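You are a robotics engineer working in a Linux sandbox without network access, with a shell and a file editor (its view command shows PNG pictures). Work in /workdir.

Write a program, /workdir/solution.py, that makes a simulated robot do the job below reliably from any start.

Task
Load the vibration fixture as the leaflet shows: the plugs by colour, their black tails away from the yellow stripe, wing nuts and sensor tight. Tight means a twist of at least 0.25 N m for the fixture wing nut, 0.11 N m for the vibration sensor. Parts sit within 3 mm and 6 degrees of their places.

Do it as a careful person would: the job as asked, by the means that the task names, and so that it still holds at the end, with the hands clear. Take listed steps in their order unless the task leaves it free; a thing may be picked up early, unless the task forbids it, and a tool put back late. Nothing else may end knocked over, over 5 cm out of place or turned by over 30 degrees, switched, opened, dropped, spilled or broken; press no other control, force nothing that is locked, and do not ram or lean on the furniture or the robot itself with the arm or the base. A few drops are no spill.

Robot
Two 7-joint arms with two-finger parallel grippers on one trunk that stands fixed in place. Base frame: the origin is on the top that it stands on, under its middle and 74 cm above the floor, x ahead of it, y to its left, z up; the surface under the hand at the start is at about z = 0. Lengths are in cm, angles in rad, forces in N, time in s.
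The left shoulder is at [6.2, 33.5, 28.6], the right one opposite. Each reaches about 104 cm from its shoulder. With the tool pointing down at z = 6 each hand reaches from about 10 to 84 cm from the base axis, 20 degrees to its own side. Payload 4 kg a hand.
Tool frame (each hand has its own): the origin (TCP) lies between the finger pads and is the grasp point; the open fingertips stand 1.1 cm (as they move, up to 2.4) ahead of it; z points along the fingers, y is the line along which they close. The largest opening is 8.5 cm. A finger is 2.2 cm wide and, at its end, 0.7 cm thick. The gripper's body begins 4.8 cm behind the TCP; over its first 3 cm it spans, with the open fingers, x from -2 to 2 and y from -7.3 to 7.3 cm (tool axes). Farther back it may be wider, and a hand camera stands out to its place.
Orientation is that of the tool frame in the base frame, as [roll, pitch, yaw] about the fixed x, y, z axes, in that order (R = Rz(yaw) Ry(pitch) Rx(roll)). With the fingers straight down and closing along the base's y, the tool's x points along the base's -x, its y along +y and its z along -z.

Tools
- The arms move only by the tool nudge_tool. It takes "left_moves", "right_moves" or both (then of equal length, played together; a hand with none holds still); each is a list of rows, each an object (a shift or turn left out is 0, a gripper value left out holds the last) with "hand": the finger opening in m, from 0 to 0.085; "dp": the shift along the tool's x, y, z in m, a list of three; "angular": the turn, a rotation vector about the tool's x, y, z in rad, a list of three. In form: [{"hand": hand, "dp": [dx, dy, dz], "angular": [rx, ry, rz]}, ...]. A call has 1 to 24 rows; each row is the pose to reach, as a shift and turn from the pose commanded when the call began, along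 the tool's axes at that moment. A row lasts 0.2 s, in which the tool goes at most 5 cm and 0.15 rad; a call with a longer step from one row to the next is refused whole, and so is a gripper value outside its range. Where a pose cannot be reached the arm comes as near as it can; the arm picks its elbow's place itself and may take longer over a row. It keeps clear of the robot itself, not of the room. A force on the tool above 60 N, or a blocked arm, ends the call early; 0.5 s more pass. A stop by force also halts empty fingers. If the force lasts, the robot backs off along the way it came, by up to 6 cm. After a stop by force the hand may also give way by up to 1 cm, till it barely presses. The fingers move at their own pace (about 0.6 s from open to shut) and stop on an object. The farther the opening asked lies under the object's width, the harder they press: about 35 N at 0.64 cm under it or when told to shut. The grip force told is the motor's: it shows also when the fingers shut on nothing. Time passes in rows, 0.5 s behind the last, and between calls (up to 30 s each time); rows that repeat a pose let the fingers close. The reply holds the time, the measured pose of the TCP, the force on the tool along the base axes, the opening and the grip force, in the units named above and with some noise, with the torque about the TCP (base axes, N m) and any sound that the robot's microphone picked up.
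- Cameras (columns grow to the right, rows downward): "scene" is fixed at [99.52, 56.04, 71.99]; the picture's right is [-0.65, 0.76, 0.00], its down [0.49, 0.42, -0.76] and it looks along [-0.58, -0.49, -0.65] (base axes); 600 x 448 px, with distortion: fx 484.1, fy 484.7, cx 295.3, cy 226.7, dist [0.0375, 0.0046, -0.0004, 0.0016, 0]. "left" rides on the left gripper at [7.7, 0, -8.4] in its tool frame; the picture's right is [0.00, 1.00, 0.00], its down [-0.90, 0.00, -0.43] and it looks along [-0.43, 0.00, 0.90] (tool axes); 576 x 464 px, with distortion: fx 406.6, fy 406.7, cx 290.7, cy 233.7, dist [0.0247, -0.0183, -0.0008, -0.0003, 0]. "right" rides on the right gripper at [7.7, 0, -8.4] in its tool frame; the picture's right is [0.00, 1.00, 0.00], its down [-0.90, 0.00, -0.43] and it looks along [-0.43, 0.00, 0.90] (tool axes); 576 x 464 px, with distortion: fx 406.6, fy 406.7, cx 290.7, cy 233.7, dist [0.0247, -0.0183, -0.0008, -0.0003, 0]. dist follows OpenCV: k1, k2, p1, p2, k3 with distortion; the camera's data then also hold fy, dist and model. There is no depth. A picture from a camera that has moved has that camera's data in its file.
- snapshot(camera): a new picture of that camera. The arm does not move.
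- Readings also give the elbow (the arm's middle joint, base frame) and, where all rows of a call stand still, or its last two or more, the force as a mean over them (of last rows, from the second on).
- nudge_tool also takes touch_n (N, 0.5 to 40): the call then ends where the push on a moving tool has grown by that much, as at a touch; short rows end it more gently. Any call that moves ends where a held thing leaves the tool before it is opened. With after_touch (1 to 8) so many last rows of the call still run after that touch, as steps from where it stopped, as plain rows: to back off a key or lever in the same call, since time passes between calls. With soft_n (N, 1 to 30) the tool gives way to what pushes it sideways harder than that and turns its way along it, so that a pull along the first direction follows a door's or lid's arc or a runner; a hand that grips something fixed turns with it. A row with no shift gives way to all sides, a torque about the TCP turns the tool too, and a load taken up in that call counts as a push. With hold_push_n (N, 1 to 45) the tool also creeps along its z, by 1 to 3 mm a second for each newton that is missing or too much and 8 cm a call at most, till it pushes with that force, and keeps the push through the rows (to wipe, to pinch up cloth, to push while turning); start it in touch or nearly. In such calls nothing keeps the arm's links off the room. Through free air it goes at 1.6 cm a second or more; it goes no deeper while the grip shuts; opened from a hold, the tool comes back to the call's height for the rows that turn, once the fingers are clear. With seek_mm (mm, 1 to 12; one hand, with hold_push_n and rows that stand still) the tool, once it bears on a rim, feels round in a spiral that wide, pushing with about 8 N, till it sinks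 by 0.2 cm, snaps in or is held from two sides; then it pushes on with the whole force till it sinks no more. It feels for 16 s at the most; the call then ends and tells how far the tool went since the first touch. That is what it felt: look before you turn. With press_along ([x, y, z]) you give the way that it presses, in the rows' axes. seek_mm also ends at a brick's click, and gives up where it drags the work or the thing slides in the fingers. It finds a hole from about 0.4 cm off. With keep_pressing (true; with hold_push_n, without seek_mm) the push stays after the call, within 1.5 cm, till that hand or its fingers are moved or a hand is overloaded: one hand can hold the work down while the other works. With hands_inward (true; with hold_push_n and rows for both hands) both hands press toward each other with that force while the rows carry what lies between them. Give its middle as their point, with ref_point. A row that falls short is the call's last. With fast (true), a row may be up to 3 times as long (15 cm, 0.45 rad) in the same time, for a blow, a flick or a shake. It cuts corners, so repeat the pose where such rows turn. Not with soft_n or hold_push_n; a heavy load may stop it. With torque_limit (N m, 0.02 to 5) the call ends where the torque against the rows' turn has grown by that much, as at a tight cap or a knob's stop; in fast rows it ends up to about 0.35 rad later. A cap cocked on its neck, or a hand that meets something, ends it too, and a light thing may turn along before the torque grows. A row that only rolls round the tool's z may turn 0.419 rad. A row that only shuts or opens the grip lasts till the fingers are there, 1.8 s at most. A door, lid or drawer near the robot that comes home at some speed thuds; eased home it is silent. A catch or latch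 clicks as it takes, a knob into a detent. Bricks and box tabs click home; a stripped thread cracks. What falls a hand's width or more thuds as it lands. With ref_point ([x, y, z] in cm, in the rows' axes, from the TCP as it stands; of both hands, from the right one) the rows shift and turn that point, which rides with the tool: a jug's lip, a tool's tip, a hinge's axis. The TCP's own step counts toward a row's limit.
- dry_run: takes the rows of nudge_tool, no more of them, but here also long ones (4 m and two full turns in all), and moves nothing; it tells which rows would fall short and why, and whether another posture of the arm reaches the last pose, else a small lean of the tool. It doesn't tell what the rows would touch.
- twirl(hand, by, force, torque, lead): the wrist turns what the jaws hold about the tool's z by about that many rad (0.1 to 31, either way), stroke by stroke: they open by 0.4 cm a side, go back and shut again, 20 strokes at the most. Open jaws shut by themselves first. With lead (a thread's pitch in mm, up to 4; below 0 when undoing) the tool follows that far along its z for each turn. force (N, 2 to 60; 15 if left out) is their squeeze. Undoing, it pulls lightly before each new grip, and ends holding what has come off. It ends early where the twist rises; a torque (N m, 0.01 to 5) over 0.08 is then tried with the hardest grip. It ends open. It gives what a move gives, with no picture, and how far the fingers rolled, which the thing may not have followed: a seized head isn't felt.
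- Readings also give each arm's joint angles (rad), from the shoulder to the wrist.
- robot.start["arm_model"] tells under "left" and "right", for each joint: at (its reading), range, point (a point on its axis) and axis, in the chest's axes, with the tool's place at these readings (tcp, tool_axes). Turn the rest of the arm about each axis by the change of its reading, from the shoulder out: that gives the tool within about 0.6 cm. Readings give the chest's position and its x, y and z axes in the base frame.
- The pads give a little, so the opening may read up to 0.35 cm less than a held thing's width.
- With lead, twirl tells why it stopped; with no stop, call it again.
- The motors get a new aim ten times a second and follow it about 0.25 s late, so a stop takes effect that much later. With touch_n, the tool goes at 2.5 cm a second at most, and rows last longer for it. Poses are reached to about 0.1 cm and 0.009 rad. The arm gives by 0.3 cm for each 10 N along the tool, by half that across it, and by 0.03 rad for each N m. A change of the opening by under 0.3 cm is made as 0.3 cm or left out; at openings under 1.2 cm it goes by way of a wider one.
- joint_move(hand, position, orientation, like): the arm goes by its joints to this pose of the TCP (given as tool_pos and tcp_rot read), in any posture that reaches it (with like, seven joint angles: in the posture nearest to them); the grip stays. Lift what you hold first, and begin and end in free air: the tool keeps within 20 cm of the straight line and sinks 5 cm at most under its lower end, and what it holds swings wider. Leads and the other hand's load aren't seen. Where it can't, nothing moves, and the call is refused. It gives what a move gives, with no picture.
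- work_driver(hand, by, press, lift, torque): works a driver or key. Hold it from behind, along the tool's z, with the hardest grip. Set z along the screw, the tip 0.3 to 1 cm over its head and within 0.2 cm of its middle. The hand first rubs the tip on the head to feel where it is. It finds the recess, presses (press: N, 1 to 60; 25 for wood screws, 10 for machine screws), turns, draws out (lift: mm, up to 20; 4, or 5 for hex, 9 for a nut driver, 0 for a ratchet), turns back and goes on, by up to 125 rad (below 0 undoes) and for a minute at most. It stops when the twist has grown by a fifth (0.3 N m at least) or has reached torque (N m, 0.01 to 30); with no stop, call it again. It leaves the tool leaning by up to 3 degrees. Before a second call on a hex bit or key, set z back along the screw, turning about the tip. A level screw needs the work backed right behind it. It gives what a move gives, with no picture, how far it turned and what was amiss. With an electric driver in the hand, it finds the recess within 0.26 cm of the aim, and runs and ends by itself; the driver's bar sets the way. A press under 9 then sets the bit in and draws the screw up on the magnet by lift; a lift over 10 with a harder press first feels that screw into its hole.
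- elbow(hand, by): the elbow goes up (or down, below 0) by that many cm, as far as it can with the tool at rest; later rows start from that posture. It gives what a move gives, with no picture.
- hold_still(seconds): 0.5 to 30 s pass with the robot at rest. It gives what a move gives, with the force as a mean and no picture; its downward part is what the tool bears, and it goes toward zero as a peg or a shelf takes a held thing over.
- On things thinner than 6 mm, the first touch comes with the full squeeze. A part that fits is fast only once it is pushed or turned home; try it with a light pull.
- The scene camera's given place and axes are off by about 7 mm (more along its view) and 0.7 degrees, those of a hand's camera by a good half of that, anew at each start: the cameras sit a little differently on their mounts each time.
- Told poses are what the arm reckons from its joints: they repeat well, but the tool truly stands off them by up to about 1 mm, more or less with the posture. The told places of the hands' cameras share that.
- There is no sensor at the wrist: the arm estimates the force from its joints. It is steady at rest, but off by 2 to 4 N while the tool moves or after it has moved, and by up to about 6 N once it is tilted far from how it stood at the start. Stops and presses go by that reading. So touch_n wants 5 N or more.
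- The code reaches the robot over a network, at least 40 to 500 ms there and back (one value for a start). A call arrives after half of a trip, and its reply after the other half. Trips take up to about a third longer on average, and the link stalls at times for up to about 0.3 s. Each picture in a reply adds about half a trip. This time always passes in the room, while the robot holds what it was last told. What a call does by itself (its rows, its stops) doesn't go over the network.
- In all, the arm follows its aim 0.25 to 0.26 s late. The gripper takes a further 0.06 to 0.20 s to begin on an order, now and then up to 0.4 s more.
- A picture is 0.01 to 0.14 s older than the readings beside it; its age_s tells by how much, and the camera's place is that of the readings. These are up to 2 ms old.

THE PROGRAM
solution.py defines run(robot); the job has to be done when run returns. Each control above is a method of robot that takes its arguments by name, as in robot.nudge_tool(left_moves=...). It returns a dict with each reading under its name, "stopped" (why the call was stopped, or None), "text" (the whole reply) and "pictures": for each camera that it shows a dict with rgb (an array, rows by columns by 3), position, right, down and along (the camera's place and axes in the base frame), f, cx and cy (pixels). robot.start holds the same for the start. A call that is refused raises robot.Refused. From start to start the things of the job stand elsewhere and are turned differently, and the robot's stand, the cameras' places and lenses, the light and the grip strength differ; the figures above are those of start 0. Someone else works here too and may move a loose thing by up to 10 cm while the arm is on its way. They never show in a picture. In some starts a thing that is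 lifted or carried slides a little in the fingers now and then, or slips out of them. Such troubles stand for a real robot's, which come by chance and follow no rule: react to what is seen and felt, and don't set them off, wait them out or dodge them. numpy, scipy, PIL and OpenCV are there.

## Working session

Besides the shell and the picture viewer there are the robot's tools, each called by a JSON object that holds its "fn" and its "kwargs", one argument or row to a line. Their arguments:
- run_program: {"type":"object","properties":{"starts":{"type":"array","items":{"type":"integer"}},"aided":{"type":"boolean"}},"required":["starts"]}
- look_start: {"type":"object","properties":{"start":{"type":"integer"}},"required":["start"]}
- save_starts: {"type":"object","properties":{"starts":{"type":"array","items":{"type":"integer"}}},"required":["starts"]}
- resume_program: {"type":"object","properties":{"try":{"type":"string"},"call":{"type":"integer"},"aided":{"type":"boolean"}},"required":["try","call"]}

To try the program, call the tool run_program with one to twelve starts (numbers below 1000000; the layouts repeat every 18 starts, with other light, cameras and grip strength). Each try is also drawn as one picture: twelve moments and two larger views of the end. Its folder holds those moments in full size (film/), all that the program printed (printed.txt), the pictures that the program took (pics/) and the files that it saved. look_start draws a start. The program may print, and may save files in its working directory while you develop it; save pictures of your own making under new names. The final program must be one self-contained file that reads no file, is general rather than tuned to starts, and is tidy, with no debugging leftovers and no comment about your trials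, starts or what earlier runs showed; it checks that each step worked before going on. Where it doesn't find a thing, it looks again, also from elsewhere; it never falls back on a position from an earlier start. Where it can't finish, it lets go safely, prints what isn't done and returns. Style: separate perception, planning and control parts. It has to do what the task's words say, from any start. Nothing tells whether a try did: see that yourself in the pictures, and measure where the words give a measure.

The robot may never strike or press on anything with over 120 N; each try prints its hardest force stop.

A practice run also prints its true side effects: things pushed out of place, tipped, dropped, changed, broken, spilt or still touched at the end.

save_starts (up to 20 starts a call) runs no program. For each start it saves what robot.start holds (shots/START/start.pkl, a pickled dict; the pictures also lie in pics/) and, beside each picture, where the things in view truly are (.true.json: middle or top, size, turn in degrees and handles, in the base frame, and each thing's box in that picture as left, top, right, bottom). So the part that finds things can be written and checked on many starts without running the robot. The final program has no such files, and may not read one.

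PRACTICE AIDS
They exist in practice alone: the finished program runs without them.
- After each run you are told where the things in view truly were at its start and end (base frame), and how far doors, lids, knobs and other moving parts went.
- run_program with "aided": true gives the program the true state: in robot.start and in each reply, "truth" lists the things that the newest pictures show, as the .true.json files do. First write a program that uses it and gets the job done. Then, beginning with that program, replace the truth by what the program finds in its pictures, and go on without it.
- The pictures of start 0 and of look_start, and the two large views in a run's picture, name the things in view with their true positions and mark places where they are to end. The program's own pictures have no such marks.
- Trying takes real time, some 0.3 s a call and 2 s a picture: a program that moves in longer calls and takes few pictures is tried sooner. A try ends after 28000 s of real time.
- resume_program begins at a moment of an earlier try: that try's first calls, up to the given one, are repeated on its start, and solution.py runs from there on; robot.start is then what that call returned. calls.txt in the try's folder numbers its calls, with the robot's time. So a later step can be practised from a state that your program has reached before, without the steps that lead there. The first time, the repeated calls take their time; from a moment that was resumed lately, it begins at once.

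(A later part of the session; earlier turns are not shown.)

```bash
cd /workdir && cat src/4b_work.py
```

```text
SURVEY = {'left': [(72, 16), (54, 28), (42, 8), (24, 26), (18, 2)],
          'right': [(20, -22), (30, -50), (42, -28), (66, -6)]}
CALIBRATION_VIEWS = ((30, -2, 0.35), (25, -1, 0.35), (36, 0, 0.0), (30, 0, 0.5), (25, 1, 0.35), (30, 2, 0.35))
SAFE_HEIGHT = 38.0


class Worker:
    """The skills of the two arms: looking round, picking, putting down, mounting and screwing."""

    def __init__(self, robot):
        self.robot = robot
        self.arms = [Arm(robot, 'left'), Arm(robot, 'right')]
        self.scene = Scene()
        self.planner = Planner(self.scene, self.arms)
        self.active = None

    # Moving about

    def rest_pose(self, arm):
        outward = np.sign(arm.reach.shoulder[1])
        return shift(30, 55 * outward, 42) @ about_z(PI + 0.73 * outward) @ DOWN

    def clear_away(self):
        """Takes both hands up and out of the way."""
        for arm in self.arms:
            arm.move(raised(arm.aim, max(42 - arm.aim[2, 3], 0)))
            arm.swing_to(self.rest_pose(arm))

    def park(self):
        if self.active is not None:
            self.travel(self.active, self.rest_pose(self.active), 8.5)
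            self.active = None

    def travel(self, arm, goal, opening=None):
        """Brings an arm to a pose by a clear way, after parking the other."""
        if arm is not self.active:
            self.park()
            self.active = arm
        for attempt in range(4):
            space = self.planner.space(arm, max(arm.width, opening or 0), arm.load, arm.holds)
            poses = space.route(arm.aim, goal)
            stopped = arm.follow(poses, opening, trust=min(0.3 + 0.1 * len(poses), 0.8)) if poses else 'no clear way'
            if not stopped:
                arm.raise_elbow()
                return
            if attempt or stopped != 'fell short':
                self.withdraw(arm)
        raise Trouble(f'the {arm.side} arm could not get to its place ({stopped})')

    def withdraw(self, arm):
        """Lifts the hand clear, toward the shoulder where it must, and swings the arm to its rest."""
        inward = unit((arm.reach.shoulder - place_of(arm.aim)) * (1, 1, 0))
        for height in (min(arm.aim[2, 3] + 10, SAFE_HEIGHT), SAFE_HEIGHT):
            lifted = [frame(inward * way) @ raised(arm.aim, max(height - arm.aim[2, 3], 0)) for way in range(0, 25, 3)]
            arm.move(next((pose for pose in lifted if arm.reach.posture(pose)), lifted[0]))
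        arm.swing_to(self.rest_pose(arm))

    # Looking round

    def view_of(self, arm, target, distance, turned=0.0, slanted=0.0):
        """A list with one picture of a spot, or an empty one if the arm can't get a look at it."""
        for tool in self.planner.viewpoints(arm, np.r_[target[:2], 0], distance, turned, slanted)[:4]:
            if self.planner.space(arm, 8.5, arm.load, arm.holds).route(arm.aim, tool):
                with suppress(Trouble):
                    self.travel(arm, tool, None if arm.load else 8.5)
                    return [arm.look()]
        return []

    def survey(self, round_number):
        """Pictures of the whole table; each further round looks from other places."""
        offset = np.array([(0, 0), (7, 7), (-7, -7)][round_number % 3])
        views = {arm: [view for spot in SURVEY[arm.side] for view in self.view_of(arm, spot + offset, 50, round_number)]
                 for arm in self.arms}
        self.scene.take_stock(sum(views.values(), []))
        return views

    def get_bearings(self):
        """Finds the kit, and how each camera sits on its hand."""
        views = {arm: [] for arm in self.arms}
        for round_number in range(3):
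            for arm, more in self.survey(round_number).items():
                views[arm] += more
            if not self.scene.missing():
                break
        if {BASE, LEAFLET} & set(self.scene.missing()):
            raise Trouble('the fixture base or the leaflet was not found')
        for arm in reversed(self.arms):
            self.calibrate(arm)
            for view in views[arm]:
                view.remount(arm.mount)
        self.scene.sharpen(sum(views.values(), []))

    def calibrate(self, arm):
        base = self.scene.base
        for _ in range(3):
            views = [view for way in CALIBRATION_VIEWS for view in self.view_of(arm, base.middle, *way)]
            mount, support = calibrate(views, base, self.scene.besides(base)) if len(views) > 3 else (None, 0.0)
            if support > 0.4:
                arm.mount = mount
                return
            self.find_fixture(arm)
        raise Trouble(f'the {arm.side} camera could not be calibrated on the fixture base')

    def find_fixture(self, arm):
        """Looks for the fixture from farther off, in case it was moved."""
        for view in self.view_of(arm, self.scene.base.middle, 45):
            self.scene.track_fixture(view, search=True)

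    def search(self, arm, thing, seats=()):
        """Looks for a thing that was moved or has fallen: from three sides, then all over the table."""
        self.scene.things.remove(thing)
        lookers = sorted(self.arms, key=lambda other: other is not arm)
        for looker, (spot, distance) in itertools.product(lookers, ((thing.middle, 32), (self.scene.base.middle, 40))):
            views = [view for turned, slanted in ((0, 0), (1.8, 0.5), (-1.8, 0.5))
                     for view in self.view_of(looker, spot, distance, turned, slanted)]
            if len(views) > 1 and self.scene.relocate(views, thing, spot, seats):
                return
        for round_number in range(3):
            if thing.shape in self.scene.missing():
                self.survey(round_number)

    def inspect(self, arm, thing):
        """Measures a loose thing from the hand's present pose; tells whether it is still about where it was."""
        views, expected = [arm.look()], thing.middle
        if thing.shape is NUT or not thing.on_mat:
            space = self.planner.space(arm, arm.width)
            for tool in [tool for tool in (arm.aim @ shift(y=4), arm.aim @ shift(y=-4)) if space.allows(tool, 0.5)][:1]:
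                arm.move(tool)
                views.append(arm.look())
        if self.scene.recognise(views, thing):
            return True
        self.search(arm, thing)
        return thing in self.scene.things and np.linalg.norm(thing.middle - expected) < 0.5

    # Picking and putting down

    def pick(self, transfer):
        """Grips a thing from the hover above it and lifts it; tells whether it is in the hand."""
        arm, grip, thing, tool, lift = transfer.arm, transfer.grip, transfer.thing, transfer.pick, transfer.lift
        self.travel(arm, tool @ shift(z=-3.2), grip.opening)
        if grip.by_tips:
            reached = 0.3 < arm.feel(raised(tool, -0.9)) < 1.1
            arm.move(raised(arm.aim, -0.02))
        else:
            reached = arm.feel(tool) < 0.25
        if reached:
            arm.grip(grip.width - 0.6 if grip.by_tips else 0)
        if reached and -0.3 < arm.width - grip.width < 0.35:
            beside = place_of(inverse(arm.pose) @ tool) * (not grip.by_tips)
            arm.holds = shift(beside[0], 0, beside[2]) @ grip.holds
            if thing.on_mat:
                arm.load = thing
                arm.move(raised(arm.aim, lift), stride=1.5)
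                return True
            if transfer.in_place:
                arm.load = thing
                arm.feel(raised(arm.aim, -0.6))
                return True
            if self.work_free(arm, thing, lift):
                return True
        arm.release(grip.opening)
        arm.move(arm.aim @ shift(z=-HOVER))
        return False

    def work_free(self, arm, thing, lift):
        """Lifts a fallen part with care; tells whether it came free."""
        start, arm.load = arm.aim, thing
        if arm.feel(raised(start, lift), 20.0) < 0.5:
            return True
        arm.feel(start)
        return False

    def put_down(self, transfer):
        """Sets what the hand holds on the mat, lets go and backs off."""
        arm, thing, grip = transfer.arm, transfer.thing, transfer.grip
        place = transfer.goal @ inverse(arm.holds)
        self.travel(arm, raised(place, transfer.lead))
        arm.feel(raised(place, -0.8), 5.0)
        arm.release(grip.opening + 0.6)
        arm.move(raised(arm.aim, 5))
        thing.pose, thing.rest, thing.failed_grips = transfer.outcome.pose, transfer.outcome.rest, []
        thing.stopovers.append(place_of(thing.floor))

    def let_go(self, arm):
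        """Sets down what the hand holds on whatever is right under it."""
        opening = arm.width + 1.3
        with suppress(Slipped):
            arm.feel(raised(arm.aim, -0.5 - arm.load.boxes.lowest().min()), 5.0)
        arm.release(opening)
        arm.move(raised(arm.aim, 8))

    # Mounting

    def sight(self, transfer, seat):
        """Carries the part over its seat, and measures the fixture and the part's place in the fingers."""
        arm, thing = transfer.arm, transfer.thing
        for _ in range(3):
            self.travel(arm, raised(seat(), transfer.lead) @ inverse(arm.holds))
            view = arm.look()
            thing.pose = view.tool @ arm.holds
            if not self.scene.track_held(view, thing):
                raise Trouble(f'the {thing.shape.name} is not seen in the fingers')
            arm.holds = inverse(view.tool) @ thing.pose
            if self.scene.track_fixture(view):
                return view
            self.find_fixture(arm)
        raise Trouble('the fixture is not seen where it was')

    def align(self, arm, pose):
        """Brings the held part down to a pose, again and again till the arm's readings put it there."""
        tool, half_length = pose @ inverse(arm.holds), STUD_X if arm.load.shape in BEAMS else 0.0
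        for attempt in range(4):
            if attempt:
                arm.move(raised(tool, 0.6))
            arm.follow(straight(arm.aim, tool, stride=0.6) + [tool], trust=0.7)
            reached = arm.pose @ arm.holds
            miss, twist = (place_of(pose) - place_of(reached))[:2], wrap(yaw_of(pose) - yaw_of(reached))
            if np.linalg.norm(miss) + abs(twist) * half_length < 0.06 + 0.004 * half_length + 0.015 * attempt:
                return

    def slide_on(self, arm, seat):
        """Lowers a saddle or the bar over both studs; tells whether it got down to its seat."""
        self.align(arm, raised(seat, STUD_TOP + 0.5 - seat[2, 3]))
        goal = raised(seat, -0.5) @ inverse(arm.holds)
        for force in (6.0, 10.0, 14.0):
            arm.feel(goal, force)
            height = arm.load.pose[2, 3]
            if height < seat[2, 3] + 0.3:
                return True
            if height > STUD_TOP - 0.5:
                break
        return False

    def lay_in(self, arm, seat):
        """Lowers a plug into its pocket; tells whether it got down between the ribs."""
        self.align(arm, raised(seat, 1.4))
        return arm.feel(raised(seat, -0.05) @ inverse(arm.holds), 5.0) < 0.65

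    def start_on(self, arm, seat):
        """Sets a nut or the sensor on its stud; tells whether the stud went into it."""
        thread = THREADS[arm.load.shape]
        self.align(arm, raised(seat, thread.stud + 0.6))
        touched = arm.feel(raised(seat, thread.entry - 0.5) @ inverse(arm.holds)) > 0.1
        return touched and arm.load.pose[2, 3] < seat[2, 3] + (thread.entry + thread.stud) / 2

    def screw_down(self, arm, seat, stroke):
        """Turns a started part stroke by stroke; tells whether it became tight."""
        shape, holds = arm.load.shape, arm.holds
        thread, arm.load = THREADS[shape], None
        centred = frame(place_of(arm.pose @ holds), arm.aim[:3, :3])
        arm.move(raised(arm.aim, 0.1))
        lowest, sink = (seat @ inverse(holds))[2, 3], thread.pitch * stroke / (2 * PI)
        for number in range(int((thread.entry + 0.5) / sink)):
            start, left = arm.aim, stroke
            step = 0.4 if (number + 3) * sink < thread.entry else 0.2
            while left > 0.03 and arm.roll(left, step, np.clip(arm.aim[2, 3] - lowest, 0, sink * left / stroke),
                                           torque_limit=thread.stop_twist):
                if self.proves_tight(arm, thread):
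                    return True
                left = stroke - apart(start, arm.aim)[1]
            arm.grip(thread.opening)
            arm.roll(-stroke, 0.4)
            arm.move(raised(centred, arm.aim[2, 3] - centred[2, 3]))
            arm.grip(NUT_SPAN - 0.7 if shape is NUT and stroke < PI and number % 2 == 0 else 0)
            if arm.width < 1.0:
                break
        return False

    def proves_tight(self, arm, thread):
        """Takes a fresh grip, so that no twist is left in the arm, and tries whether the part resists the proof twist."""
        squeeze = arm.width - 0.7
        arm.grip(thread.opening)
        arm.grip(squeeze)
        return 'torque' in (arm.roll(0.45, 0.05, torque_limit=thread.proof_twist) or '')
```

```bash
cd /workdir && cat src/2b_find.py src/2c_scene.py
```

```text
def stencil(canvas, gap, ring_width):
    """Weights for each paint's pixels on a canvas (together 1), and for a ring of pixels a gap away from them."""
    masks = {paint: canvas == number for number, paint in enumerate(PAINTS) if paint not in ('mat', 'hole')}
    roots = {paint: np.sqrt(mask.sum()) for paint, mask in masks.items() if mask.any()}
    weights = {paint: masks[paint] / np.float32(root * sum(roots.values())) for paint, root in roots.items()}
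    distance = cv2.distanceTransform((canvas == 0).astype(np.uint8), cv2.DIST_L2, 3)
    ring = (distance > gap) & (distance <= gap + ring_width)
    return weights, ring / np.float32(max(ring.sum(), 1))


class Clues:
    """What a picture shows beyond the mat and the things that are known."""

    def __init__(self, view, known):
        self.view, self.known = view, known
        self.depth, backdrop = view.render(known)
        explained = np.zeros(view.size, np.float32)
        for number in np.unique(backdrop):
            paint, expected = list(PAINTS)[number], np.float32(backdrop == number)
            fitting = view.like(paint)
            if paint == 'plate':  # it is glossy: only sharp edges betray a grey thing on it
                edges = view.sharpness * cv2.erode(expected, np.ones((9, 9)))
                fitting = fitting * (1 - cv2.morphologyEx(edges, cv2.MORPH_CLOSE, np.ones((15, 15))))
            explained = np.maximum(explained, cv2.dilate(expected, np.ones((5, 5))) * fitting)
        self.unexplained = cv2.morphologyEx(1 - explained, cv2.MORPH_OPEN, np.ones((3, 3))) * view.usable
        self.novelty = (0.4 + 0.6 * self.unexplained) * view.usable

    def shows(self, paint):
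        """Where a new thing could be showing a paint; less so where something known would look alike."""
        return self.view.like(paint) * self.novelty

    def rate(self, thing):
        """How well a thing explains the picture (near 1 if well), and how much of it is in sight."""
        view = self.view
        depth, canvas = view.render([thing])
        weights, ring = stencil(canvas, 2.0, max(2.0, 0.3 / view.pixel_size(thing.middle)))
        in_sight = view.usable & (depth < self.depth + 0.2)
        fit = sum((weights[paint] * self.shows(paint) * in_sight).sum() for paint in weights)
        share = sum((weights[paint] * in_sight).sum() for paint in weights)
        in_picture = view.sample(np.ones(view.size), view.project(apply(thing.pose, thing.shape.corners))[None]).mean()
        return fit / max(share, 1e-3) - 0.7 * (ring * self.unexplained).sum(), share * in_picture


def judged(thing, clues):
    """The thing with its score: near 1 if it explains all pictures, has its edges on theirs, and has room to be."""
    ratings, shares = np.array([clue.rate(thing) for clue in clues]).T
    points = apply(thing.pose, thing.shape.inner_points[0])
    buried = np.any([points[:, 2] < -0.2] + [other.shape.encloses(apply(inverse(other.pose), points), 0.15)
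                                             for other in clues[0].known], axis=0)
    thing.score = ratings @ shares / max(shares.sum(), 1.0) * (0.75 + 0.25 * thing.support) - buried.mean()
    return thing


def propose(clue, shape, rest, centre, radius, count):
    """Likely poses of a shape on the mat near a spot: its image, turned step by step, is slid over the picture."""
    view, height = clue.view, apply(shape.rests[rest], shape.middle)[2]
    cell = max(shape.radius / 22, 1.5 * view.pixel_size(np.r_[centre[:2], height]))
    half, span = int((1.3 * shape.radius + 0.5) / cell), int((radius + shape.radius) / cell)
    steps = np.arange(-span, span + 1) * cell
    grid = np.stack(np.broadcast_arrays(centre[0] + steps, centre[1] + steps[:, None], height), -1)
    pixels, eye = view.project(grid), view.eye - np.r_[centre[:2], 0]
    shows = {paint: view.sample(clue.shows(paint), pixels) for paint in {solid.paint for solid in shape.solids}}
    unexplained = view.sample(clue.unexplained, pixels)

    def image(pose):
        canvas = np.zeros((2 * half + 1, 2 * half + 1), np.uint8)
        for solid in sorted(shape.solids, key=lambda solid: (
                solid.mark, -np.linalg.norm(apply(pose, solid.corners) - eye, axis=1).min())):
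            rays = apply(pose, solid.corners) - eye
            flat = eye + rays * (height - eye[2]) / np.minimum(rays[:, 2:], -1)
            fill_hull(canvas, flat[:, :2] / cell + half, list(PAINTS).index(solid.paint))
        return canvas

    best, best_yaw = np.full(grid.shape[:2], -1.0), np.zeros(grid.shape[:2])
    for yaw in np.arange(0, shape.period, 0.1 if shape.radius > 8 else 0.2):
        weights, ring = stencil(image(about_z(yaw) @ shape.rests[rest]), 1.0, max(1.5, 0.4 / cell))
        layers = [(shows[paint], weights[paint]) for paint in weights] + [(unexplained, -0.7 * ring)]
        scores = sum(cv2.filter2D(layer, -1, kernel, borderType=cv2.BORDER_CONSTANT) for layer, kernel in layers)
        best_yaw[scores > best], best = yaw, np.maximum(best, scores)
    best[np.hypot(steps, steps[:, None]) > radius] = -1
    found = []
    while len(found) < count and best.max() > 0.2:
        at = np.unravel_index(best.argmax(), best.shape)
        found.append(Thing(shape, shift(*grid[at][:2]) @ about_z(best_yaw[at]) @ shape.rests[rest], rest))
        best[np.linalg.norm(grid - grid[at], axis=2) < min(shape.radius, 3.0)] = -1
    return found


def refine(views, thing, others, slack=0.5, free=False):
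    """The thing fitted to the pictures' edges; unless it is free, it keeps its height and tilt."""
    middle = frame(thing.middle)

    def moved(change):
        return Thing(thing.shape, nudged(middle, change) @ inverse(middle) @ thing.pose, thing.rest)

    reach = np.clip(slack / min(view.pixel_size(thing.middle) for view in views), 3, 18)
    lift, tilt = (2 * slack, 0.2) if free else (0.1 if thing.shape.radius > 8 else 1e-4, 1e-6)
    change, support = fit_edges(lambda change: [(view, moved(change)) for view in views],
                                (2 * slack, 2 * slack, lift, tilt, tilt, 0.3),
                                (reach, max(reach / 2, 3), max(reach / 4, 2.5), 2), others)
    fitted = moved(change if free else change * (1, 1, 0, 0, 0, 1))
    fitted.support = support
    return fitted


def find_on_mat(clues, shape, centre, radius, rests, count=1):
    """Things of a shape that rest on the mat near a spot: proposed by the first picture, judged by all."""
    views, known = [clue.view for clue in clues], clues[0].known
    guesses = [guess for rest in rests for guess in propose(clues[0], shape, rest, centre, radius, count)]
    return [judged(refine(views, guess, known, 0.5 if shape.radius > 4 else 0.25), clues) for guess in guesses]


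class Swarm:
    """Search for a shape that may lie in any way: many trial poses climb toward what the pictures show."""

    def __init__(self, clues, shape):
        self.clues, self.shape, self.chance = clues, shape, np.random.default_rng(0)
        points, paints = shape.inner_points
        names = sorted(set(paints))
        self.points, self.layers = points - shape.middle, np.array([names.index(paint) for paint in paints])
        self.maps = []
        for clue in clues:
            likes = np.array([clue.view.like(paint) for paint in names])
            gains = (np.maximum(likes, 0.4 * likes.max(0)) - 1 + clue.unexplained) * clue.view.usable
            self.maps.append(np.dstack([cv2.GaussianBlur(gain, (0, 0), 1.5) for gain in gains] + [clue.depth]))

    def gains(self, places, layers):
        """How far each picture speaks for a paint at each place (up to 1) or against it (down to -1)."""
        gains = []
        for clue, maps in zip(self.clues, self.maps):
            values = clue.view.sample(maps, clue.view.project(places))
            in_front = apply(clue.view.from_world, places)[..., 2] < values[..., -1] + 0.2
            gains.append(np.where(in_front, values[:, np.arange(places.shape[1]), layers], -0.15))
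        return np.where(places[..., 2] < -0.2, -1.0, gains)

    def merits(self, middles, turns):
        """The gains of each trial pose, summed over the area that it takes up in the pictures."""
        sights = unit(np.array([middles - clue.view.eye for clue in self.clues]))
        areas = abs(np.einsum('vni,nij->vnj', sights, turns)) @ (1 / self.points.std(0))
        places = middles[:, None] + self.points @ turns.transpose(0, 2, 1)
        return (areas * self.gains(places, self.layers).mean(2)).sum(0)

    def seeds(self, centre, radius, count):
        """Trial poses that each put one of the shape's points where its paint seems to be."""
        chance, rests = self.chance, np.array(list(self.shape.rests.values()))[:, :3, :3]
        places = chance.uniform((-radius, -radius, 0), (radius, radius, STUD_TOP + 3), (3000, len(self.points), 3))
        places += (*centre[:2], 0)
        odds = np.maximum(self.gains(places, self.layers).mean(0), 0.01).ravel() ** 4
        rows, numbers = np.unravel_index(chance.choice(len(odds), count, p=odds / odds.sum()), places.shape[:2])
        tilts = chance.normal(size=(count, 3)) * chance.choice((0.05, 0.3, 3.0), (count, 1))
        yaws = chance.uniform(-PI, PI, (count, 1)) * UP
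        turns = (Rotation.from_rotvec(tilts) * Rotation.from_rotvec(yaws)).as_matrix() @ chance.choice(rests, count)
        return places[rows, numbers] - (turns @ self.points[numbers, :, None])[..., 0], turns

    def climb(self, centre, radius):
        """The best distinct poses within a radius of a spot."""
        middles, turns = self.seeds(centre, radius, 8000)
        merits, extent = self.merits(middles, turns), self.points.std(0)
        leverage = np.sqrt((extent ** 2).sum() - extent ** 2)
        for count, step in ((400, 0.5), (200, 0.3), (100, 0.2), (50, 0.1)):
            best = np.argsort(-merits)[:count]
            middles, turns, merits = middles[best], turns[best], merits[best]
            for _ in range(25):
                shifts, spins = self.chance.normal(size=(2, count, 3)) * step * self.chance.random((2, count, 1))
                new_middles = middles + (turns @ (shifts * np.sqrt(extent))[..., None])[..., 0]
                new_turns = turns @ Rotation.from_rotvec(spins / leverage).as_matrix()
                new_merits = self.merits(new_middles, new_turns)
                better = new_merits > merits
                middles[better], turns[better], merits[better] = new_middles[better], new_turns[better], new_merits[better]
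        things = []
        for k in np.argsort(-merits):
            thing = nearest_rest(self.shape, frame(middles[k], turns[k]) @ frame(-self.shape.middle))
            if all(np.subtract(apart(thing.pose, other.pose), (0.5, 0.25)).max() > 0 for other in things):
                things.append(thing)
        return things[:8]


def nearest_rest(shape, pose):
    """A thing at a pose, described by the way of resting that it comes nearest to."""
    things = [Thing(shape, pose @ symmetry, rest) for symmetry in shape.symmetries for rest in shape.rests]
    return max(things, key=lambda thing: thing.floor[2, 2])


def find_anyhow(clues, shape, centre, radius):
    """Things of a shape that lie near a spot in any way and at any height, seen from several sides."""
    views, known = [clue.view for clue in clues], clues[0].known
    fits = [refine(views, guess, known, 0.4, free=True) for guess in Swarm(clues, shape).climb(centre, radius)]
    fits = [refine(views, nearest_rest(shape, fit.pose), known, 0.2, free=True) for fit in fits]
    return [judged(fit, clues) for fit in fits]


def shown(view, thing):
    """The share of a thing's corners that lie in the picture, clear of the fingers."""
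    return view.sample(view.usable, view.project(apply(thing.pose, thing.shape.corners))[None]).mean()


def coverage(view, thing, others=()):
    """How far the visible part of a thing's outline is filled with the right paints."""
    depth, canvas = view.render([thing])
    weights, _ = stencil(canvas * (view.usable & (depth < view.render(others)[0] + 0.2)), 0, 0)
    return sum((weights[paint] * view.like(paint)).sum() for paint in weights)


def ground_point(view):
    """Where the middle of the picture meets the table."""
    return view.eye - view.camera[:3, 2] * view.eye[2] / view.camera[2, 2]


class Ground:
    """A map of the table top: how mat-like and how white each cell has looked."""
    CELL, CORNER, SIZE = 0.5, np.array([-15.0, -85.0]), (340, 260)

    def __init__(self):
        rows, columns = np.indices(self.SIZE)
        self.points = np.dstack([self.CORNER[0] + columns * self.CELL, self.CORNER[1] + rows * self.CELL, 0 * rows])
        self.mat, self.white = np.zeros(self.SIZE, np.float32), np.zeros(self.SIZE, np.float32)

    def add(self, view):
        pixels = view.project(self.points)
        self.mat = np.maximum(self.mat, view.sample(cv2.erode(view.like('mat'), np.ones((3, 3))) * view.usable, pixels))
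        self.white = np.maximum(self.white, view.sample(view.like('white') * view.usable, pixels))

    def add_footprint(self, thing):
        """A part stands on the mat, so the ground under it is mat too."""
        flat = (apply(thing.pose, thing.shape.corners)[:, :2] - self.CORNER) / self.CELL
        hull = cv2.convexHull(np.round(flat).astype(np.int32))
        cv2.fillConvexPoly(self.mat, hull, 1.0)
        cv2.polylines(self.mat, [hull], True, 1.0, 7)

    def room(self, points):
        """Distance from each point to the nearest cell that isn't known to be mat."""
        mat = cv2.morphologyEx((self.mat > 0.5).astype(np.uint8), cv2.MORPH_CLOSE, np.ones((3, 3)))
        cells = ((np.asarray(points)[None, :, :2] - self.CORNER) / self.CELL).astype(np.float32)
        return cv2.remap(cv2.distanceTransform(mat, cv2.DIST_L2, 3), cells, None, cv2.INTER_NEAREST)[0] * self.CELL

    def board(self, facing):
        """The leaning board that faces a point: a long white foot edge with mat before it and at both ends."""
        white = np.where(self.mat > 0.5, -1, self.white).astype(np.float32)
        mat = np.where(self.mat > 0.5, 1, -self.white).astype(np.float32)
        steps = np.arange(-52, 53) * self.CELL
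        best, best_yaw = np.zeros(self.SIZE), np.zeros(self.SIZE)
        for yaw in np.arange(0, 2 * PI, 0.05):
            along = abs(steps * np.cos(yaw) + steps[:, None] * np.sin(yaw))
            back = steps[:, None] * np.cos(yaw) - steps * np.sin(yaw)
            board, front = (along < 21) & (back > 0) & (back < 3), (along < 21) & (back < 0) & (back > -2)
            ends = (along > 21) & (along < 24) & (back > 0) & (back < 3)
            scores = (cv2.filter2D(white, -1, 0.45 * board / board.sum())
                      + cv2.filter2D(mat, -1, 0.3 * front / front.sum() + 0.25 * ends / ends.sum()))
            scores *= (self.points - facing) @ (-np.sin(yaw), np.cos(yaw), 0) > 0
            best_yaw[scores > best], best = yaw, np.maximum(best, scores)
        at = np.unravel_index(best.argmax(), best.shape)
        return Thing(LEAFLET, frame(self.points[at]) @ about_z(best_yaw[at]), score=best[at])


def finger_offset(views):
    """How far along the closing axis the fingers appear beside their place, going by the pads' inner edges."""
    shifts, edges = np.arange(-0.5, 0.5, 0.01), []
    for side in (-1, 1):
        brightness = 0
        for view in views:
            corner = np.array([-1.1, side * view.opening / 2, fingertip(view.opening)])
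            edge = corner + np.array([(way, 0, 0) for way in np.arange(0.2, 1.9, 0.1)]
                                     + [(0, 0, -way) for way in np.arange(0.5, 2.5, 0.1)])
            lines = view.project(apply(view.tool, edge[:, None] + shifts[:, None] * (0, 1, 0)))
            brightness = brightness + view.sample(view.rgb[..., 1], lines).mean(0)
        edges.append(shifts[np.argmax(np.convolve(-side * np.gradient(brightness), np.hanning(11), 'same'))])
    return np.mean(edges)


def calibrate(views, base, others):
    """Finds how the camera sits on the hand from pictures of the base and the fingers; gives that and the support."""
    mount, support = inverse(views[0].told) @ views[0].camera, 0.0

    def corrected(change):
        return inverse(CAMERA_ON_TOOL) @ nudged(np.eye(4), change) @ CAMERA_ON_TOOL @ mount

    def base_pose(values):
        return nudged(base.pose, np.r_[values[6:8], 0, 0, 0, values[8]])

    def arrange(values):
        truly, pose = corrected(values[:6]), base_pose(values)
        return [(view, Thing(BASE, frame(wobble) @ view.camera @ inverse(view.told @ truly) @ pose))
                for view, wobble in zip(views, values[9:].reshape(-1, 3))]

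    for aside, reaches in ((0.5, (18, 10, 5)), (0.01, (5, 3, 2, 2))):
        if aside < 0.1:
            mount = corrected(np.array([0, -finger_offset(views), 0, 0, 0, 0]))
        spread = [0.5, aside, 0.5] + [0.01] * 3 + [1, 1, 0.1] + [0.04] * 3 * len(views)
        values, support = fit_edges(arrange, spread, reaches, others)
        mount, base.pose = corrected(values[:6]), base_pose(values)
        for view in views:
            view.remount(mount)
    return mount, support


KIT = {BASE: 1, LEAFLET: 1, SADDLE: 2, BAR: 1, **{shape: 2 for shape in PLUGS.values()}, SENSOR: 1, NUT: 2}
RECOGNISED = 0.5


def least_support(shape):
    """The support that a close picture gives to a true pose at the least; a nut's sides mirror the mat."""
    return 0.25 if shape is NUT else 0.5


class Scene:
    """What is known of the table: where the things of the kit are, and where the mat is."""

    def __init__(self):
        self.things, self.ground = [], Ground()

    def all(self, shape):
        return [thing for thing in self.things if thing.shape is shape]

    def besides(self, *left_out):
        return [thing for thing in self.things if thing not in left_out]

    @property
    def base(self):
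        return self.all(BASE)[0]

    @property
    def stack(self):
        return [self.base] + [thing for thing in self.things if thing.mounted]

    def missing(self):
        return [shape for shape, count in KIT.items() if len(self.all(shape)) < count]

    def take_stock(self, views):
        """Looks in the pictures for what is missing of the kit."""
        for view in views:
            self.ground.add(view)
        for shape in self.missing():
            if shape is LEAFLET:
                found = [self.ground.board(base.middle) for base in self.all(BASE)]
            else:
                rests = [rest for rest in shape.rests if rest in ('level', 'upright')]
                found = [thing for view in views for thing in find_on_mat(
                    [Clues(view, self.things)], shape, ground_point(view), 0.8 * view.eye[2], rests, count=3)]
            for thing in sorted(found, key=lambda thing: -thing.score):
                if thing.score > RECOGNISED and shape in self.missing() and not self.overlaps(thing):
                    self.things.append(thing)
                    self.ground.add_footprint(thing)

    def overlaps(self, thing):
        return any(thing.boxes.grown(-0.15).touches(other.boxes.grown(-0.15))
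                   for other in self.besides(thing) if thing.shape is not LEAFLET)

    def sharpen(self, views):
        """Fits all things anew to the pictures that show them."""
        for thing in self.things:
            showing = [view for view in views if shown(view, thing) > (0.2 if thing.shape is LEAFLET else 0.9)]
            if showing and thing.shape is not BASE:
                fitted = refine(showing, thing, self.besides(thing), 1.2)
                if fitted.support > 0.4:
                    thing.pose = fitted.pose

    def adopt(self, thing, found):
        """Gives a thing the pose of the best of some findings, if that is good enough; tells whether it was."""
        found = [guess for guess in found if guess.score > RECOGNISED and guess.support > least_support(thing.shape)]
        if not found:
            return False
        best = max(found, key=lambda guess: guess.score + 0.05 * (guess.floor[2, 2] > 0.99999))
        if thing.shape in BEAMS and best.pose[:3, 0] @ thing.pose[:3, 0] < 0:
            best.pose = best.pose @ about_z(PI)
        thing.pose, thing.rest, thing.score, thing.support = best.pose, best.rest, best.score, best.support
        return True

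    def recognise(self, views, thing):
        """Measures a loose thing anew in close pictures; tells whether it is still about where it was."""
        clues = [Clues(view, self.besides(thing)) for view in views]
        if thing.on_mat:
            return self.adopt(thing, find_on_mat(clues, thing.shape, thing.middle, 3.0, thing.shape.rests))
        return self.adopt(thing, [judged(refine(views, thing, self.besides(thing), 0.3, free=True), clues)])

    def relocate(self, views, thing, spot, seats):
        """Finds a missing thing near a spot in pictures from several sides; tells whether it did."""
        shape, clues = thing.shape, [Clues(view, self.things) for view in views]
        found = find_on_mat(clues, shape, spot, 16.0, shape.rests, count=2) + find_anyhow(clues, shape, spot, 16.0)
        found += [judged(refine(views, nearest_rest(shape, seat), self.things, 0.25), clues) for seat in seats]
        if self.adopt(thing, found):
            self.things.append(thing)
        return thing in self.things

    def fixture(self):
        """The base with all that is mounted on it, as one thing."""
        back = inverse(self.base.pose)
        solids = [solid.moved(back @ part.pose) for part in self.stack[1:] for solid in part.shape.solids]
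        return Thing(Shape('fixture', BASE.solids + solids), self.base.pose)

    def track_fixture(self, view, search=False):
        """Corrects the fixture's pose by a picture; tells whether it was seen there."""
        fixture, others = self.fixture(), self.besides(*self.stack)
        if search:
            found = find_on_mat([Clues(view, others)], fixture.shape, fixture.middle, 14.0, ['level'])
            fixture = found[0] if found else fixture
        fitted = refine([view], fixture, others, 0.25)
        self.base.support = fitted.support
        if fitted.support < 0.33:
            return False
        change = fitted.pose @ inverse(self.base.pose)
        for part in self.stack:
            part.pose = change @ part.pose
        return True

    def track_part(self, view, part):
        """Corrects the pose of a part on the fixture by a picture; tells whether it was seen there."""
        fitted = refine([view], part, self.besides(part), 0.25)
        part.support = fitted.support
        if fitted.support < 0.6 * least_support(part.shape) or coverage(view, fitted, self.besides(part)) < 0.5:
            return False
        part.pose = fitted.pose
        return True

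    def track_turn(self, view, part):
        """Finds how a screwed-on part is turned on its stud."""
        guesses = [Thing(part.shape, part.pose @ about_z(angle), part.rest) for angle in np.arange(12) * PI / 12]
        best = max((refine([view], guess, self.besides(part), 0.1) for guess in guesses), key=lambda fit: fit.support)
        part.pose, part.support = frame(place_of(part.pose), best.pose[:3, :3]), best.support

    def track_held(self, view, thing):
        """Corrects the pose of a thing in the fingers, where it may have slid; tells whether it was seen there."""
        pads, others = view.tool @ shift(z=1.5), self.besides(thing)
        spin = 0.1 if thing.shape is NUT else 0.02

        def fit(start, spread, reaches):
            def moved(change):
                return Thing(thing.shape, pads @ nudged(start, change) @ inverse(pads) @ thing.pose)

            change, support = fit_edges(lambda change: [(view, moved(change))], spread, reaches, others)
            return support * coverage(view, moved(change)), moved(change).pose

        merit, pose = fit(np.eye(4), (0.15, 0.06, 0.1, 0.01, 0.03, spin), (8, 5, 3, 2, 2))
        swing = 0.01 if thing.shape in THREADS else 0.12
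        starts = [shift(x) for x in (0, -0.5, 0.5, -1, 1)]
        starts += [about_z(k * spin * 1.5) if thing.shape is NUT else shift(z=0.4) @ about_y(k * swing / 2)
                   for k in range(-2, 3)]
        slid = max((fit(start, (0.6, 0.06, 0.4, 0.01, swing, spin), (14, 8, 4, 2, 2)) for start in starts),
                   key=lambda result: result[0])
        if slid[0] > merit + (0.03 if thing.shape in BEAMS else 0.25):
            merit, pose = slid
        thing.pose, thing.support = pose, merit
        return merit > (0.15 if thing.shape in THREADS else 0.35)
```

```bash
cd /workdir && cat src/3b_plan.py
```

```text
HOVER = 8.0
STAND_UP_TILT = {NUT: 0.47, SENSOR: 0.0}


@dataclass
class Thread:
    """How a part is screwed on."""
    stud: float  # the stud's height over the seat
    entry: float  # its height over its seat when the thread takes
    pitch: float
    strokes: tuple  # the angles after which the fingers can take it anew
    opening: float  # lets the fingers turn back around it
    stop_twist: float
    proof_twist: float


THREADS = {NUT: Thread(1.7, 0.8, 0.125, (PI, PI / 2), 4.6, 0.5, 0.4),
           SENSOR: Thread(0.7, 0.3, 0.08, (PI, PI / 3), 3.3, 0.25, 0.22)}


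def trial_offsets(shape):
    """Where to try a part, relative to its measured seat, one after the other."""
    if shape in THREADS:
        beside = [about_z(angle) @ shift(0.13) @ about_z(-angle) for angle in np.arange(6) * PI / 3]
    elif shape in BEAMS:
        beside = [shift(0.12), shift(-0.12), shift(y=0.12), shift(y=-0.12), about_z(0.013), about_z(-0.013)]
    else:
        beside = [shift(0.15), shift(-0.15)]
    return [np.eye(4)] * 2 + beside


@dataclass(eq=False)
class Grip:
    """A way to hold a resting part. An onward grip suits its next stage: standing it up, or mounting it."""
    name: tuple
    tool: np.ndarray  # in the frame of the floor under the part
    holds: np.ndarray  # the part in the tool frame
    width: float
    opening: float
    cost: float
    onward: bool
    by_tips: bool = False


def make_grip(resting, point, facing, pitch, roll, width, opening, depth, cost, onward):
    """A grip whose fingertips reach a depth beyond a point, but stay off the floor.

    The camera looks in from the side that facing names; a positive pitch raises it.
    """
    tool = frame(point) @ about_z(facing + PI) @ DOWN @ about_y(pitch) @ about_x(roll) @ shift(z=depth - fingertip(width))
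    lowest = min(finger_boxes(gap).at(tool).lowest().min() for gap in (width, opening))
    tool = tool @ shift(z=min(lowest - 0.17, 0) / -tool[2, 2])
    return Grip((point[0], facing, pitch, roll, width), tool, inverse(tool) @ resting, width, opening,
                cost + abs(roll) * 2, onward)


def beam_grips(shape):
    width, resting = (SADDLE_WIDTH if shape is SADDLE else BAR_WIDTH), shape.rests['level']
    offsets = {2.3: 0.0, 0.0: 0.4, -2.3: 0.8, 4.6: 1.0, -4.6: 1.2, 6.3: 1.5, -6.3: 1.5}
    leans = [(pitch, 0) for pitch in (0.17, 0.35, 0.0, 0.52, -0.25, -0.52)] + [(0.17, 0.1), (0.17, -0.1)]
    for facing, offset, (pitch, roll) in itertools.product((0, PI), offsets, leans):
        yield make_grip(resting, (offset * np.cos(facing), 0, 0.6), facing, pitch, roll, width, width + 1.3, 0.6,
                        offsets[offset] + 2 * abs(pitch - 0.17) + 2 * bool(roll),
                        abs(offset) < 3 and -0.1 < pitch < 0.4 and not roll)


def plug_grips(shape):
    resting = shape.rests['level']
    body, _, axis = place_of(resting)
    for facing, lean, roll in itertools.product((PI, 0), (0, 0.25, 0.5, -0.25), (0, 0.3, -0.3)):
        pitch = -lean * np.cos(facing)
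        tail = body + 3.55 + 1.4 * max(-lean, 0)
        yield make_grip(resting, (tail, 0, axis), facing, pitch, roll, PLUG_TAIL, 3.0, 0.8,
                        2 * abs(lean) + 0.2 * (facing == 0), abs(lean) < 0.3)
    for facing, pitch in itertools.product((0, PI), (0, 0.25, -0.25, 0.5, -0.5)):
        yield make_grip(resting, (body, 0, axis), facing, pitch, 0, PLUG_WIDTH, 4.0, 0.8, abs(pitch), False)
    for facing, lean, roll in itertools.product((0, PI), (0, 0.25), (0, 0.3, -0.3)):
        yield make_grip(resting, (body - 3.2, 0, axis), facing, lean * np.cos(facing), roll, PLUG_TAIL, 3.0, 0.8,
                        1 + lean, False)


def upright_grips(shape):
    width, facings = (NUT_BODY, 2) if shape is NUT else (SENSOR_FLATS, 6)
    for facing, pitch in itertools.product(np.arange(facings) * 2 * PI / facings, (0, 0.35, -0.35)):
        yield make_grip(shape.rests['upright'], (0, 0, 0.6), facing, pitch, 0, width, 3.3, 0.6, abs(pitch), pitch == 0)


def lying_sensor_grips():
    resting = SENSOR.rests['level']
    foot = resting[0, 3]
    for facing, pitch in ((PI, PI / 4), (0, -PI / 4)):
        yield make_grip(resting, (foot + 1.57, 0, 0.93), facing, pitch, 0, SENSOR_BODY, 3.3, 0.05, 0.5 * (pitch < 0), True)
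    for facing, pitch, roll in itertools.product((0, PI), (0, 0.3, -0.3), (0, 0.2, -0.2)):
        yield make_grip(resting, (foot + 2.15, 0, 0.93), facing, pitch, roll, SENSOR_BODY, 3.3, 0.8, abs(pitch), False)


def lying_nut_grips(rest):
    """From wing tip to wing tip, the low finger on the low wing; or from foot to wing tops, to move it."""
    likely = {'rolled left': 0.11, 'rolled right': -0.11}.get(rest, 0.0)
    ahead = {'nose down': 0.9, 'inverted': 0.0}.get(rest, 1.0)
    for facing, pitch, roll in itertools.product((0, PI), (0, 0.25, -0.25), (0.0, 0.11, -0.11)):
        rolled = shift(z=NUT_BODY / 2) @ about_x(roll) @ shift(z=-NUT_BODY / 2)
        tool = (rolled @ shift(0.5 if pitch else ahead) @ about_z(facing + PI) @ DOWN @ about_y(pitch)
                @ shift(z=-fingertip(NUT_SPAN)))
        tool = raised(tool, -finger_boxes(NUT_SPAN).at(tool).lowest().min())
        holds = inverse(tool) @ rolled @ NUT.rests['level']
        yield Grip((facing, pitch, roll), tool, holds, NUT_SPAN, 4.6, 3.5 * (roll != likely) + 6 * abs(pitch),
                   facing == pitch == 0, by_tips=True)
    for facing, pitch in itertools.product((PI / 2, -PI / 2), (0, 0.3, -0.3)):
        yield make_grip(NUT.rests[rest], (-0.1, 0, 0.85), facing, pitch, 0, 1.85, 3.4, 0.8, 3 + abs(pitch), False)


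@lru_cache(maxsize=None)
def grips(shape, rest):
    if rest == 'upright':
        return list(upright_grips(shape))
    if shape in STAND_UP_TILT:
        return list(lying_nut_grips(rest) if shape is NUT else lying_sensor_grips())
    return list(beam_grips(shape) if shape in BEAMS else plug_grips(shape))


@dataclass(eq=False)
class Transfer:
    """One pick and place: onto the seat, or else onto the mat, where a given outcome is expected."""
    thing: Thing
    arm: object
    grip: Grip
    goal: np.ndarray
    cost: float
    outcome: Thing = None
    stroke: float = 0.0

    @property
    def pick(self):
        return self.thing.floor @ self.grip.tool

    @property
    def hover(self):
        return self.pick @ shift(z=-HOVER)

    @property
    def place(self):
        return self.goal @ inverse(self.grip.holds)

    @property
    def in_place(self):
        """Whether the part is already on its stud, and only has to be screwed down."""
        return self.stroke > 0 and apart(self.thing.pose, self.goal)[0] < 0.01

    @property
    def lift(self):
        """How far the part is lifted straight up; one that has fallen has to clear the fixture."""
        return 3.0 if self.thing.on_mat else max(3.0, STUD_TOP + 0.7 - self.thing.boxes.lowest().min())

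    @property
    def lead(self):
        """From how high over its goal the part is lowered."""
        if self.outcome is None and self.thing.shape in BEAMS:
            return STUD_TOP + 1.5 - self.goal[2, 3]
        return 3.5


class Planner:
    """Chooses the arm, the grip and, where one grip can't do it all, the spot for putting a part down between."""

    def __init__(self, scene, arms):
        self.scene, self.arms = scene, arms

    def obstacles(self, without=None):
        return Boxes.join([TRUNK] + [thing.boxes.grown(0.8 if thing.shape is LEAFLET else 0.0)
                                     for thing in self.scene.besides(without)])

    def space(self, arm, opening, without=None, holds=None):
        load = None if without is None or holds is None else without.shape.boxes.at(holds)
        return Space(arm.reach, self.obstacles(without), opening, load)

    def effort(self, space, tools, margin):
        """What it costs an arm to take these poses one after the other: infinite if it can't."""
        if not all(space.allows(tool, margin) for tool in tools):
            return np.inf
        rolls = [space.reach.posture(tool)[0][6] for tool in tools]
        if abs(np.diff(rolls)).max() > 1.5:
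            return np.inf
        return max(space.reach.strain(tool) for tool in tools) + 0.7 * (not space.allows(tools[0], 0.8))

    def pick_effort(self, space, grip, thing):
        tool = thing.floor @ grip.tool
        if grip.by_tips and thing.floor[2, 2] < 0.99:
            return np.inf
        return self.effort(space, [tool, tool @ shift(z=-3), tool @ shift(z=-HOVER), raised(tool, 5)],
                           0.2 if thing.on_mat else 0.0)

    def place_effort(self, space, grip, goal):
        tool = goal @ inverse(grip.holds)
        return self.effort(space, [tool, raised(tool, 5), tool @ shift(z=-5)], 0.4)

    def mount_effort(self, space, grip, seat, stroke):
        tool = seat @ inverse(grip.holds)
        tools = [tool @ about_z(angle) for angle in np.arange(stroke + 0.2, 0, -0.3) if stroke]
        tools += [tool, raised(tool, 3), raised(tool, max(STUD_TOP + 2 - seat[2, 3], 6))]
        return self.effort(space, tools, 0.05) + (1.5 if 0 < stroke < PI else 0)

    def spots(self, thing, resting):
        """Poses of a thing on open mat, the nearest and most open first."""
        points = self.scene.ground.points[::8, ::8].reshape(-1, 3)
        points = points[self.scene.ground.room(points) > 5]
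        boxes = self.obstacles(thing)
        outside = abs(np.einsum('nbi,bij->nbj', points[:, None] - boxes.centres, boxes.axes)) - boxes.halves
        clear = np.linalg.norm(np.maximum(outside, 0), axis=2).min(1)
        ways = np.linalg.norm(points - thing.middle, axis=1) + 0.5 * np.linalg.norm(points - self.scene.base.middle, axis=1)
        for point in points[np.argsort(ways - 5 * np.minimum(clear, 10))[:120]]:
            floors = [frame(point) @ about_z(yaw) for yaw in np.arange(12) * PI / 6]
            yield [floor for floor in floors if self.is_open(thing.shape, floor @ resting, boxes)]

    def is_open(self, shape, pose, obstacles):
        return (self.scene.ground.room(apply(pose, shape.corners[::3])).min() > 2.5
                and not shape.boxes.at(pose).touches(obstacles, 2.0))

    def plan(self, thing, seats):
        """The next transfer that brings a thing nearer to one of its equivalent seats, or None."""
        shape = thing.shape
        spaces = lru_cache(maxsize=None)(lambda arm, opening: self.space(arm, opening, thing))
        picks = []
        for arm, grip in itertools.product(self.arms, grips(shape, thing.rest)):
            cost = self.pick_effort(spaces(arm, grip.opening), grip, thing)
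            if cost < np.inf:
                distance, angle = apart(arm.aim, thing.floor @ grip.tool @ shift(z=-HOVER))
                cost += grip.cost + 2 * thing.failed_grips.count(grip.name) + min(0.1 * distance + angle, 1.0)
                picks.append((arm, grip, cost))
        onward = [pick for pick in picks if pick[1].onward]
        if shape in STAND_UP_TILT and thing.rest != 'upright':
            direct = self.via_mat(thing, onward * thing.on_mat, spaces, 'upright', self.followers(shape, 'upright'))
            followers = self.followers(shape, 'level')
        else:
            thread = THREADS.get(shape)
            endings = {(arm, grip): [
                (self.mount_effort(spaces(arm, thread.opening if thread else grip.opening), grip, seat, stroke), seat, stroke)
                for seat in seats for stroke in (thread.strokes if thread else [0])]
                for arm, grip in itertools.product(self.arms, grips(shape, thing.rest)) if grip.onward}
            transfers = [Transfer(thing, arm, grip, seat, cost + more, stroke=stroke)
                         for arm, grip, cost in onward for more, seat, stroke in endings[arm, grip]]
            direct = self.first_passable([transfer for transfer in transfers if thing.on_mat or transfer.in_place])
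            followers = [(arm, [grip], grip.cost + min(end[0] for end in ends))
                         for (arm, grip), ends in endings.items()]
        if direct and (direct.cost < 4.0 or direct.in_place):
            return direct
        staged = self.via_mat(thing, picks, spaces, 'upright' if thing.rest == 'upright' else 'level', followers)
        if staged:
            staged.cost += 3.0 + len(thing.stopovers)
        return min(filter(None, (direct, staged)), key=lambda transfer: transfer.cost, default=None)

    def followers(self, shape, rest):
        """Who may take a part on from the mat: an arm, the grips that it may need, and the cost."""
        onward = [grip for grip in grips(shape, rest) if grip.onward]
        if shape is NUT and rest != 'upright':
            return [(arm, onward, 0.0) for arm in self.arms]
        return [(arm, [grip], grip.cost) for arm in self.arms for grip in onward]

    def via_mat(self, thing, picks, spaces, rest, followers):
        """The best transfer to a nearby spot on the mat where the thing rests as asked, and a follower can take it."""
        shape = thing.shape
        picks, followers = [sorted([way for way in ways if way[2] < np.inf], key=lambda way: way[2])[:12]
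                            for ways in (picks, followers)]
        resting = released = shape.rests[rest]
        if rest == 'upright' != thing.rest:
            resting, released = tipped(0), shape.grounded(tipped(STAND_UP_TILT[shape]))
        options, workable = [], 0
        for rank, floors in enumerate(self.spots(thing, released) if picks and followers else ()):
            known = len(options)
            for floor in floors:
                outcome = Thing(shape, floor @ resting, rest)
                later = min(cost + max(self.pick_effort(spaces(arm, grip.opening), grip, outcome) for grip in needed)
                            for arm, needed, cost in followers)
                later += sum(np.linalg.norm(place_of(floor) - used) < 3 for used in thing.stopovers)
                for arm, grip, cost in picks if later < np.inf else ():
                    transfer = Transfer(thing, arm, grip, floor @ released, 0.0, outcome)
                    transfer.cost = (cost + later + 0.03 * rank + 0.1 * apart(transfer.pick, transfer.place)[1]
                                     + self.place_effort(spaces(arm, grip.opening + 0.6), grip, transfer.goal))
                    if transfer.cost < np.inf and self.over_mat(transfer.place):
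                        options.append(transfer)
            workable += len(options) > known
            if workable >= 6:
                break
        return self.first_passable(options)

    def over_mat(self, tool):
        """Whether a low, slanting hand stays over ground that was seen to be free."""
        along = apply(tool, [(0, 0, -back) for back in (10, 20, 30)])
        return bool(((self.scene.ground.room(along) > 3) | (along[:, 2] > 17)).all())

    def first_passable(self, transfers):
        """The cheapest transfer whose arm finds a way to the thing and on to the goal."""
        @lru_cache(maxsize=None)
        def gets_there(arm, grip, thing):
            return bool(self.space(arm, grip.opening).route(arm.aim, thing.floor @ grip.tool @ shift(z=-HOVER)))

        tries = 0
        for transfer in sorted(transfers, key=lambda transfer: transfer.cost):
            if transfer.cost < np.inf and tries < 12 and gets_there(transfer.arm, transfer.grip, transfer.thing):
                space = self.space(transfer.arm, transfer.grip.width, transfer.thing, transfer.grip.holds)
                start, goal = raised(transfer.pick, transfer.lift), raised(transfer.place, transfer.lead)
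                if transfer.in_place or space.route(start, goal):
                    return transfer
                tries += 1
        return None

    def outlook(self, transfer):
        """Where the arm looks at a thing before gripping it: best on the grip's line of approach."""
        arm, thing, pick = transfer.arm, transfer.thing, transfer.pick
        space = self.space(arm, transfer.grip.opening)
        upright = frame(place_of(pick)) @ about_z(np.arctan2(-pick[0, 1], pick[1, 1])) @ DOWN
        options = [tool @ shift(z=-back) for back in (HOVER, 11, 14, 18) for tool in (pick, upright)]
        options = [tool for tool in options if shows_whole(tool, thing) and space.allows(tool, 0.2)]
        options += self.viewpoints(arm, thing.middle, 20 + thing.shape.radius)[:4]
        return next((tool for tool in options if space.route(tool, transfer.hover) and space.route(arm.aim, tool)),
                    transfer.hover)

    def viewpoints(self, arm, target, distance, turned=0.0, slanted=0.0):
        """Tool poses from which the arm's camera sees a point; first the easy ones that are turned and slanted as asked."""
        space = self.space(arm, 8.5)
        inward = np.arctan2(*(arm.reach.shoulder - target)[1::-1])
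        options = [(looking_at(target, distance + 8 * slant, inward + turned + yaw, slant),
                    abs(slant - slanted) + (0.2 + slanted / 2) * abs(yaw))
                   for slant in (0.0, 0.2, 0.35, 0.5) for yaw in (0, 0.8, -0.8, 1.6, -1.6, 2.4, -2.4)]
        options = [(tool, cost + arm.reach.strain(tool)) for tool, cost in options if space.allows(tool, 2.0)]
        return [tool for tool, _ in sorted(options, key=lambda option: option[1])]
```

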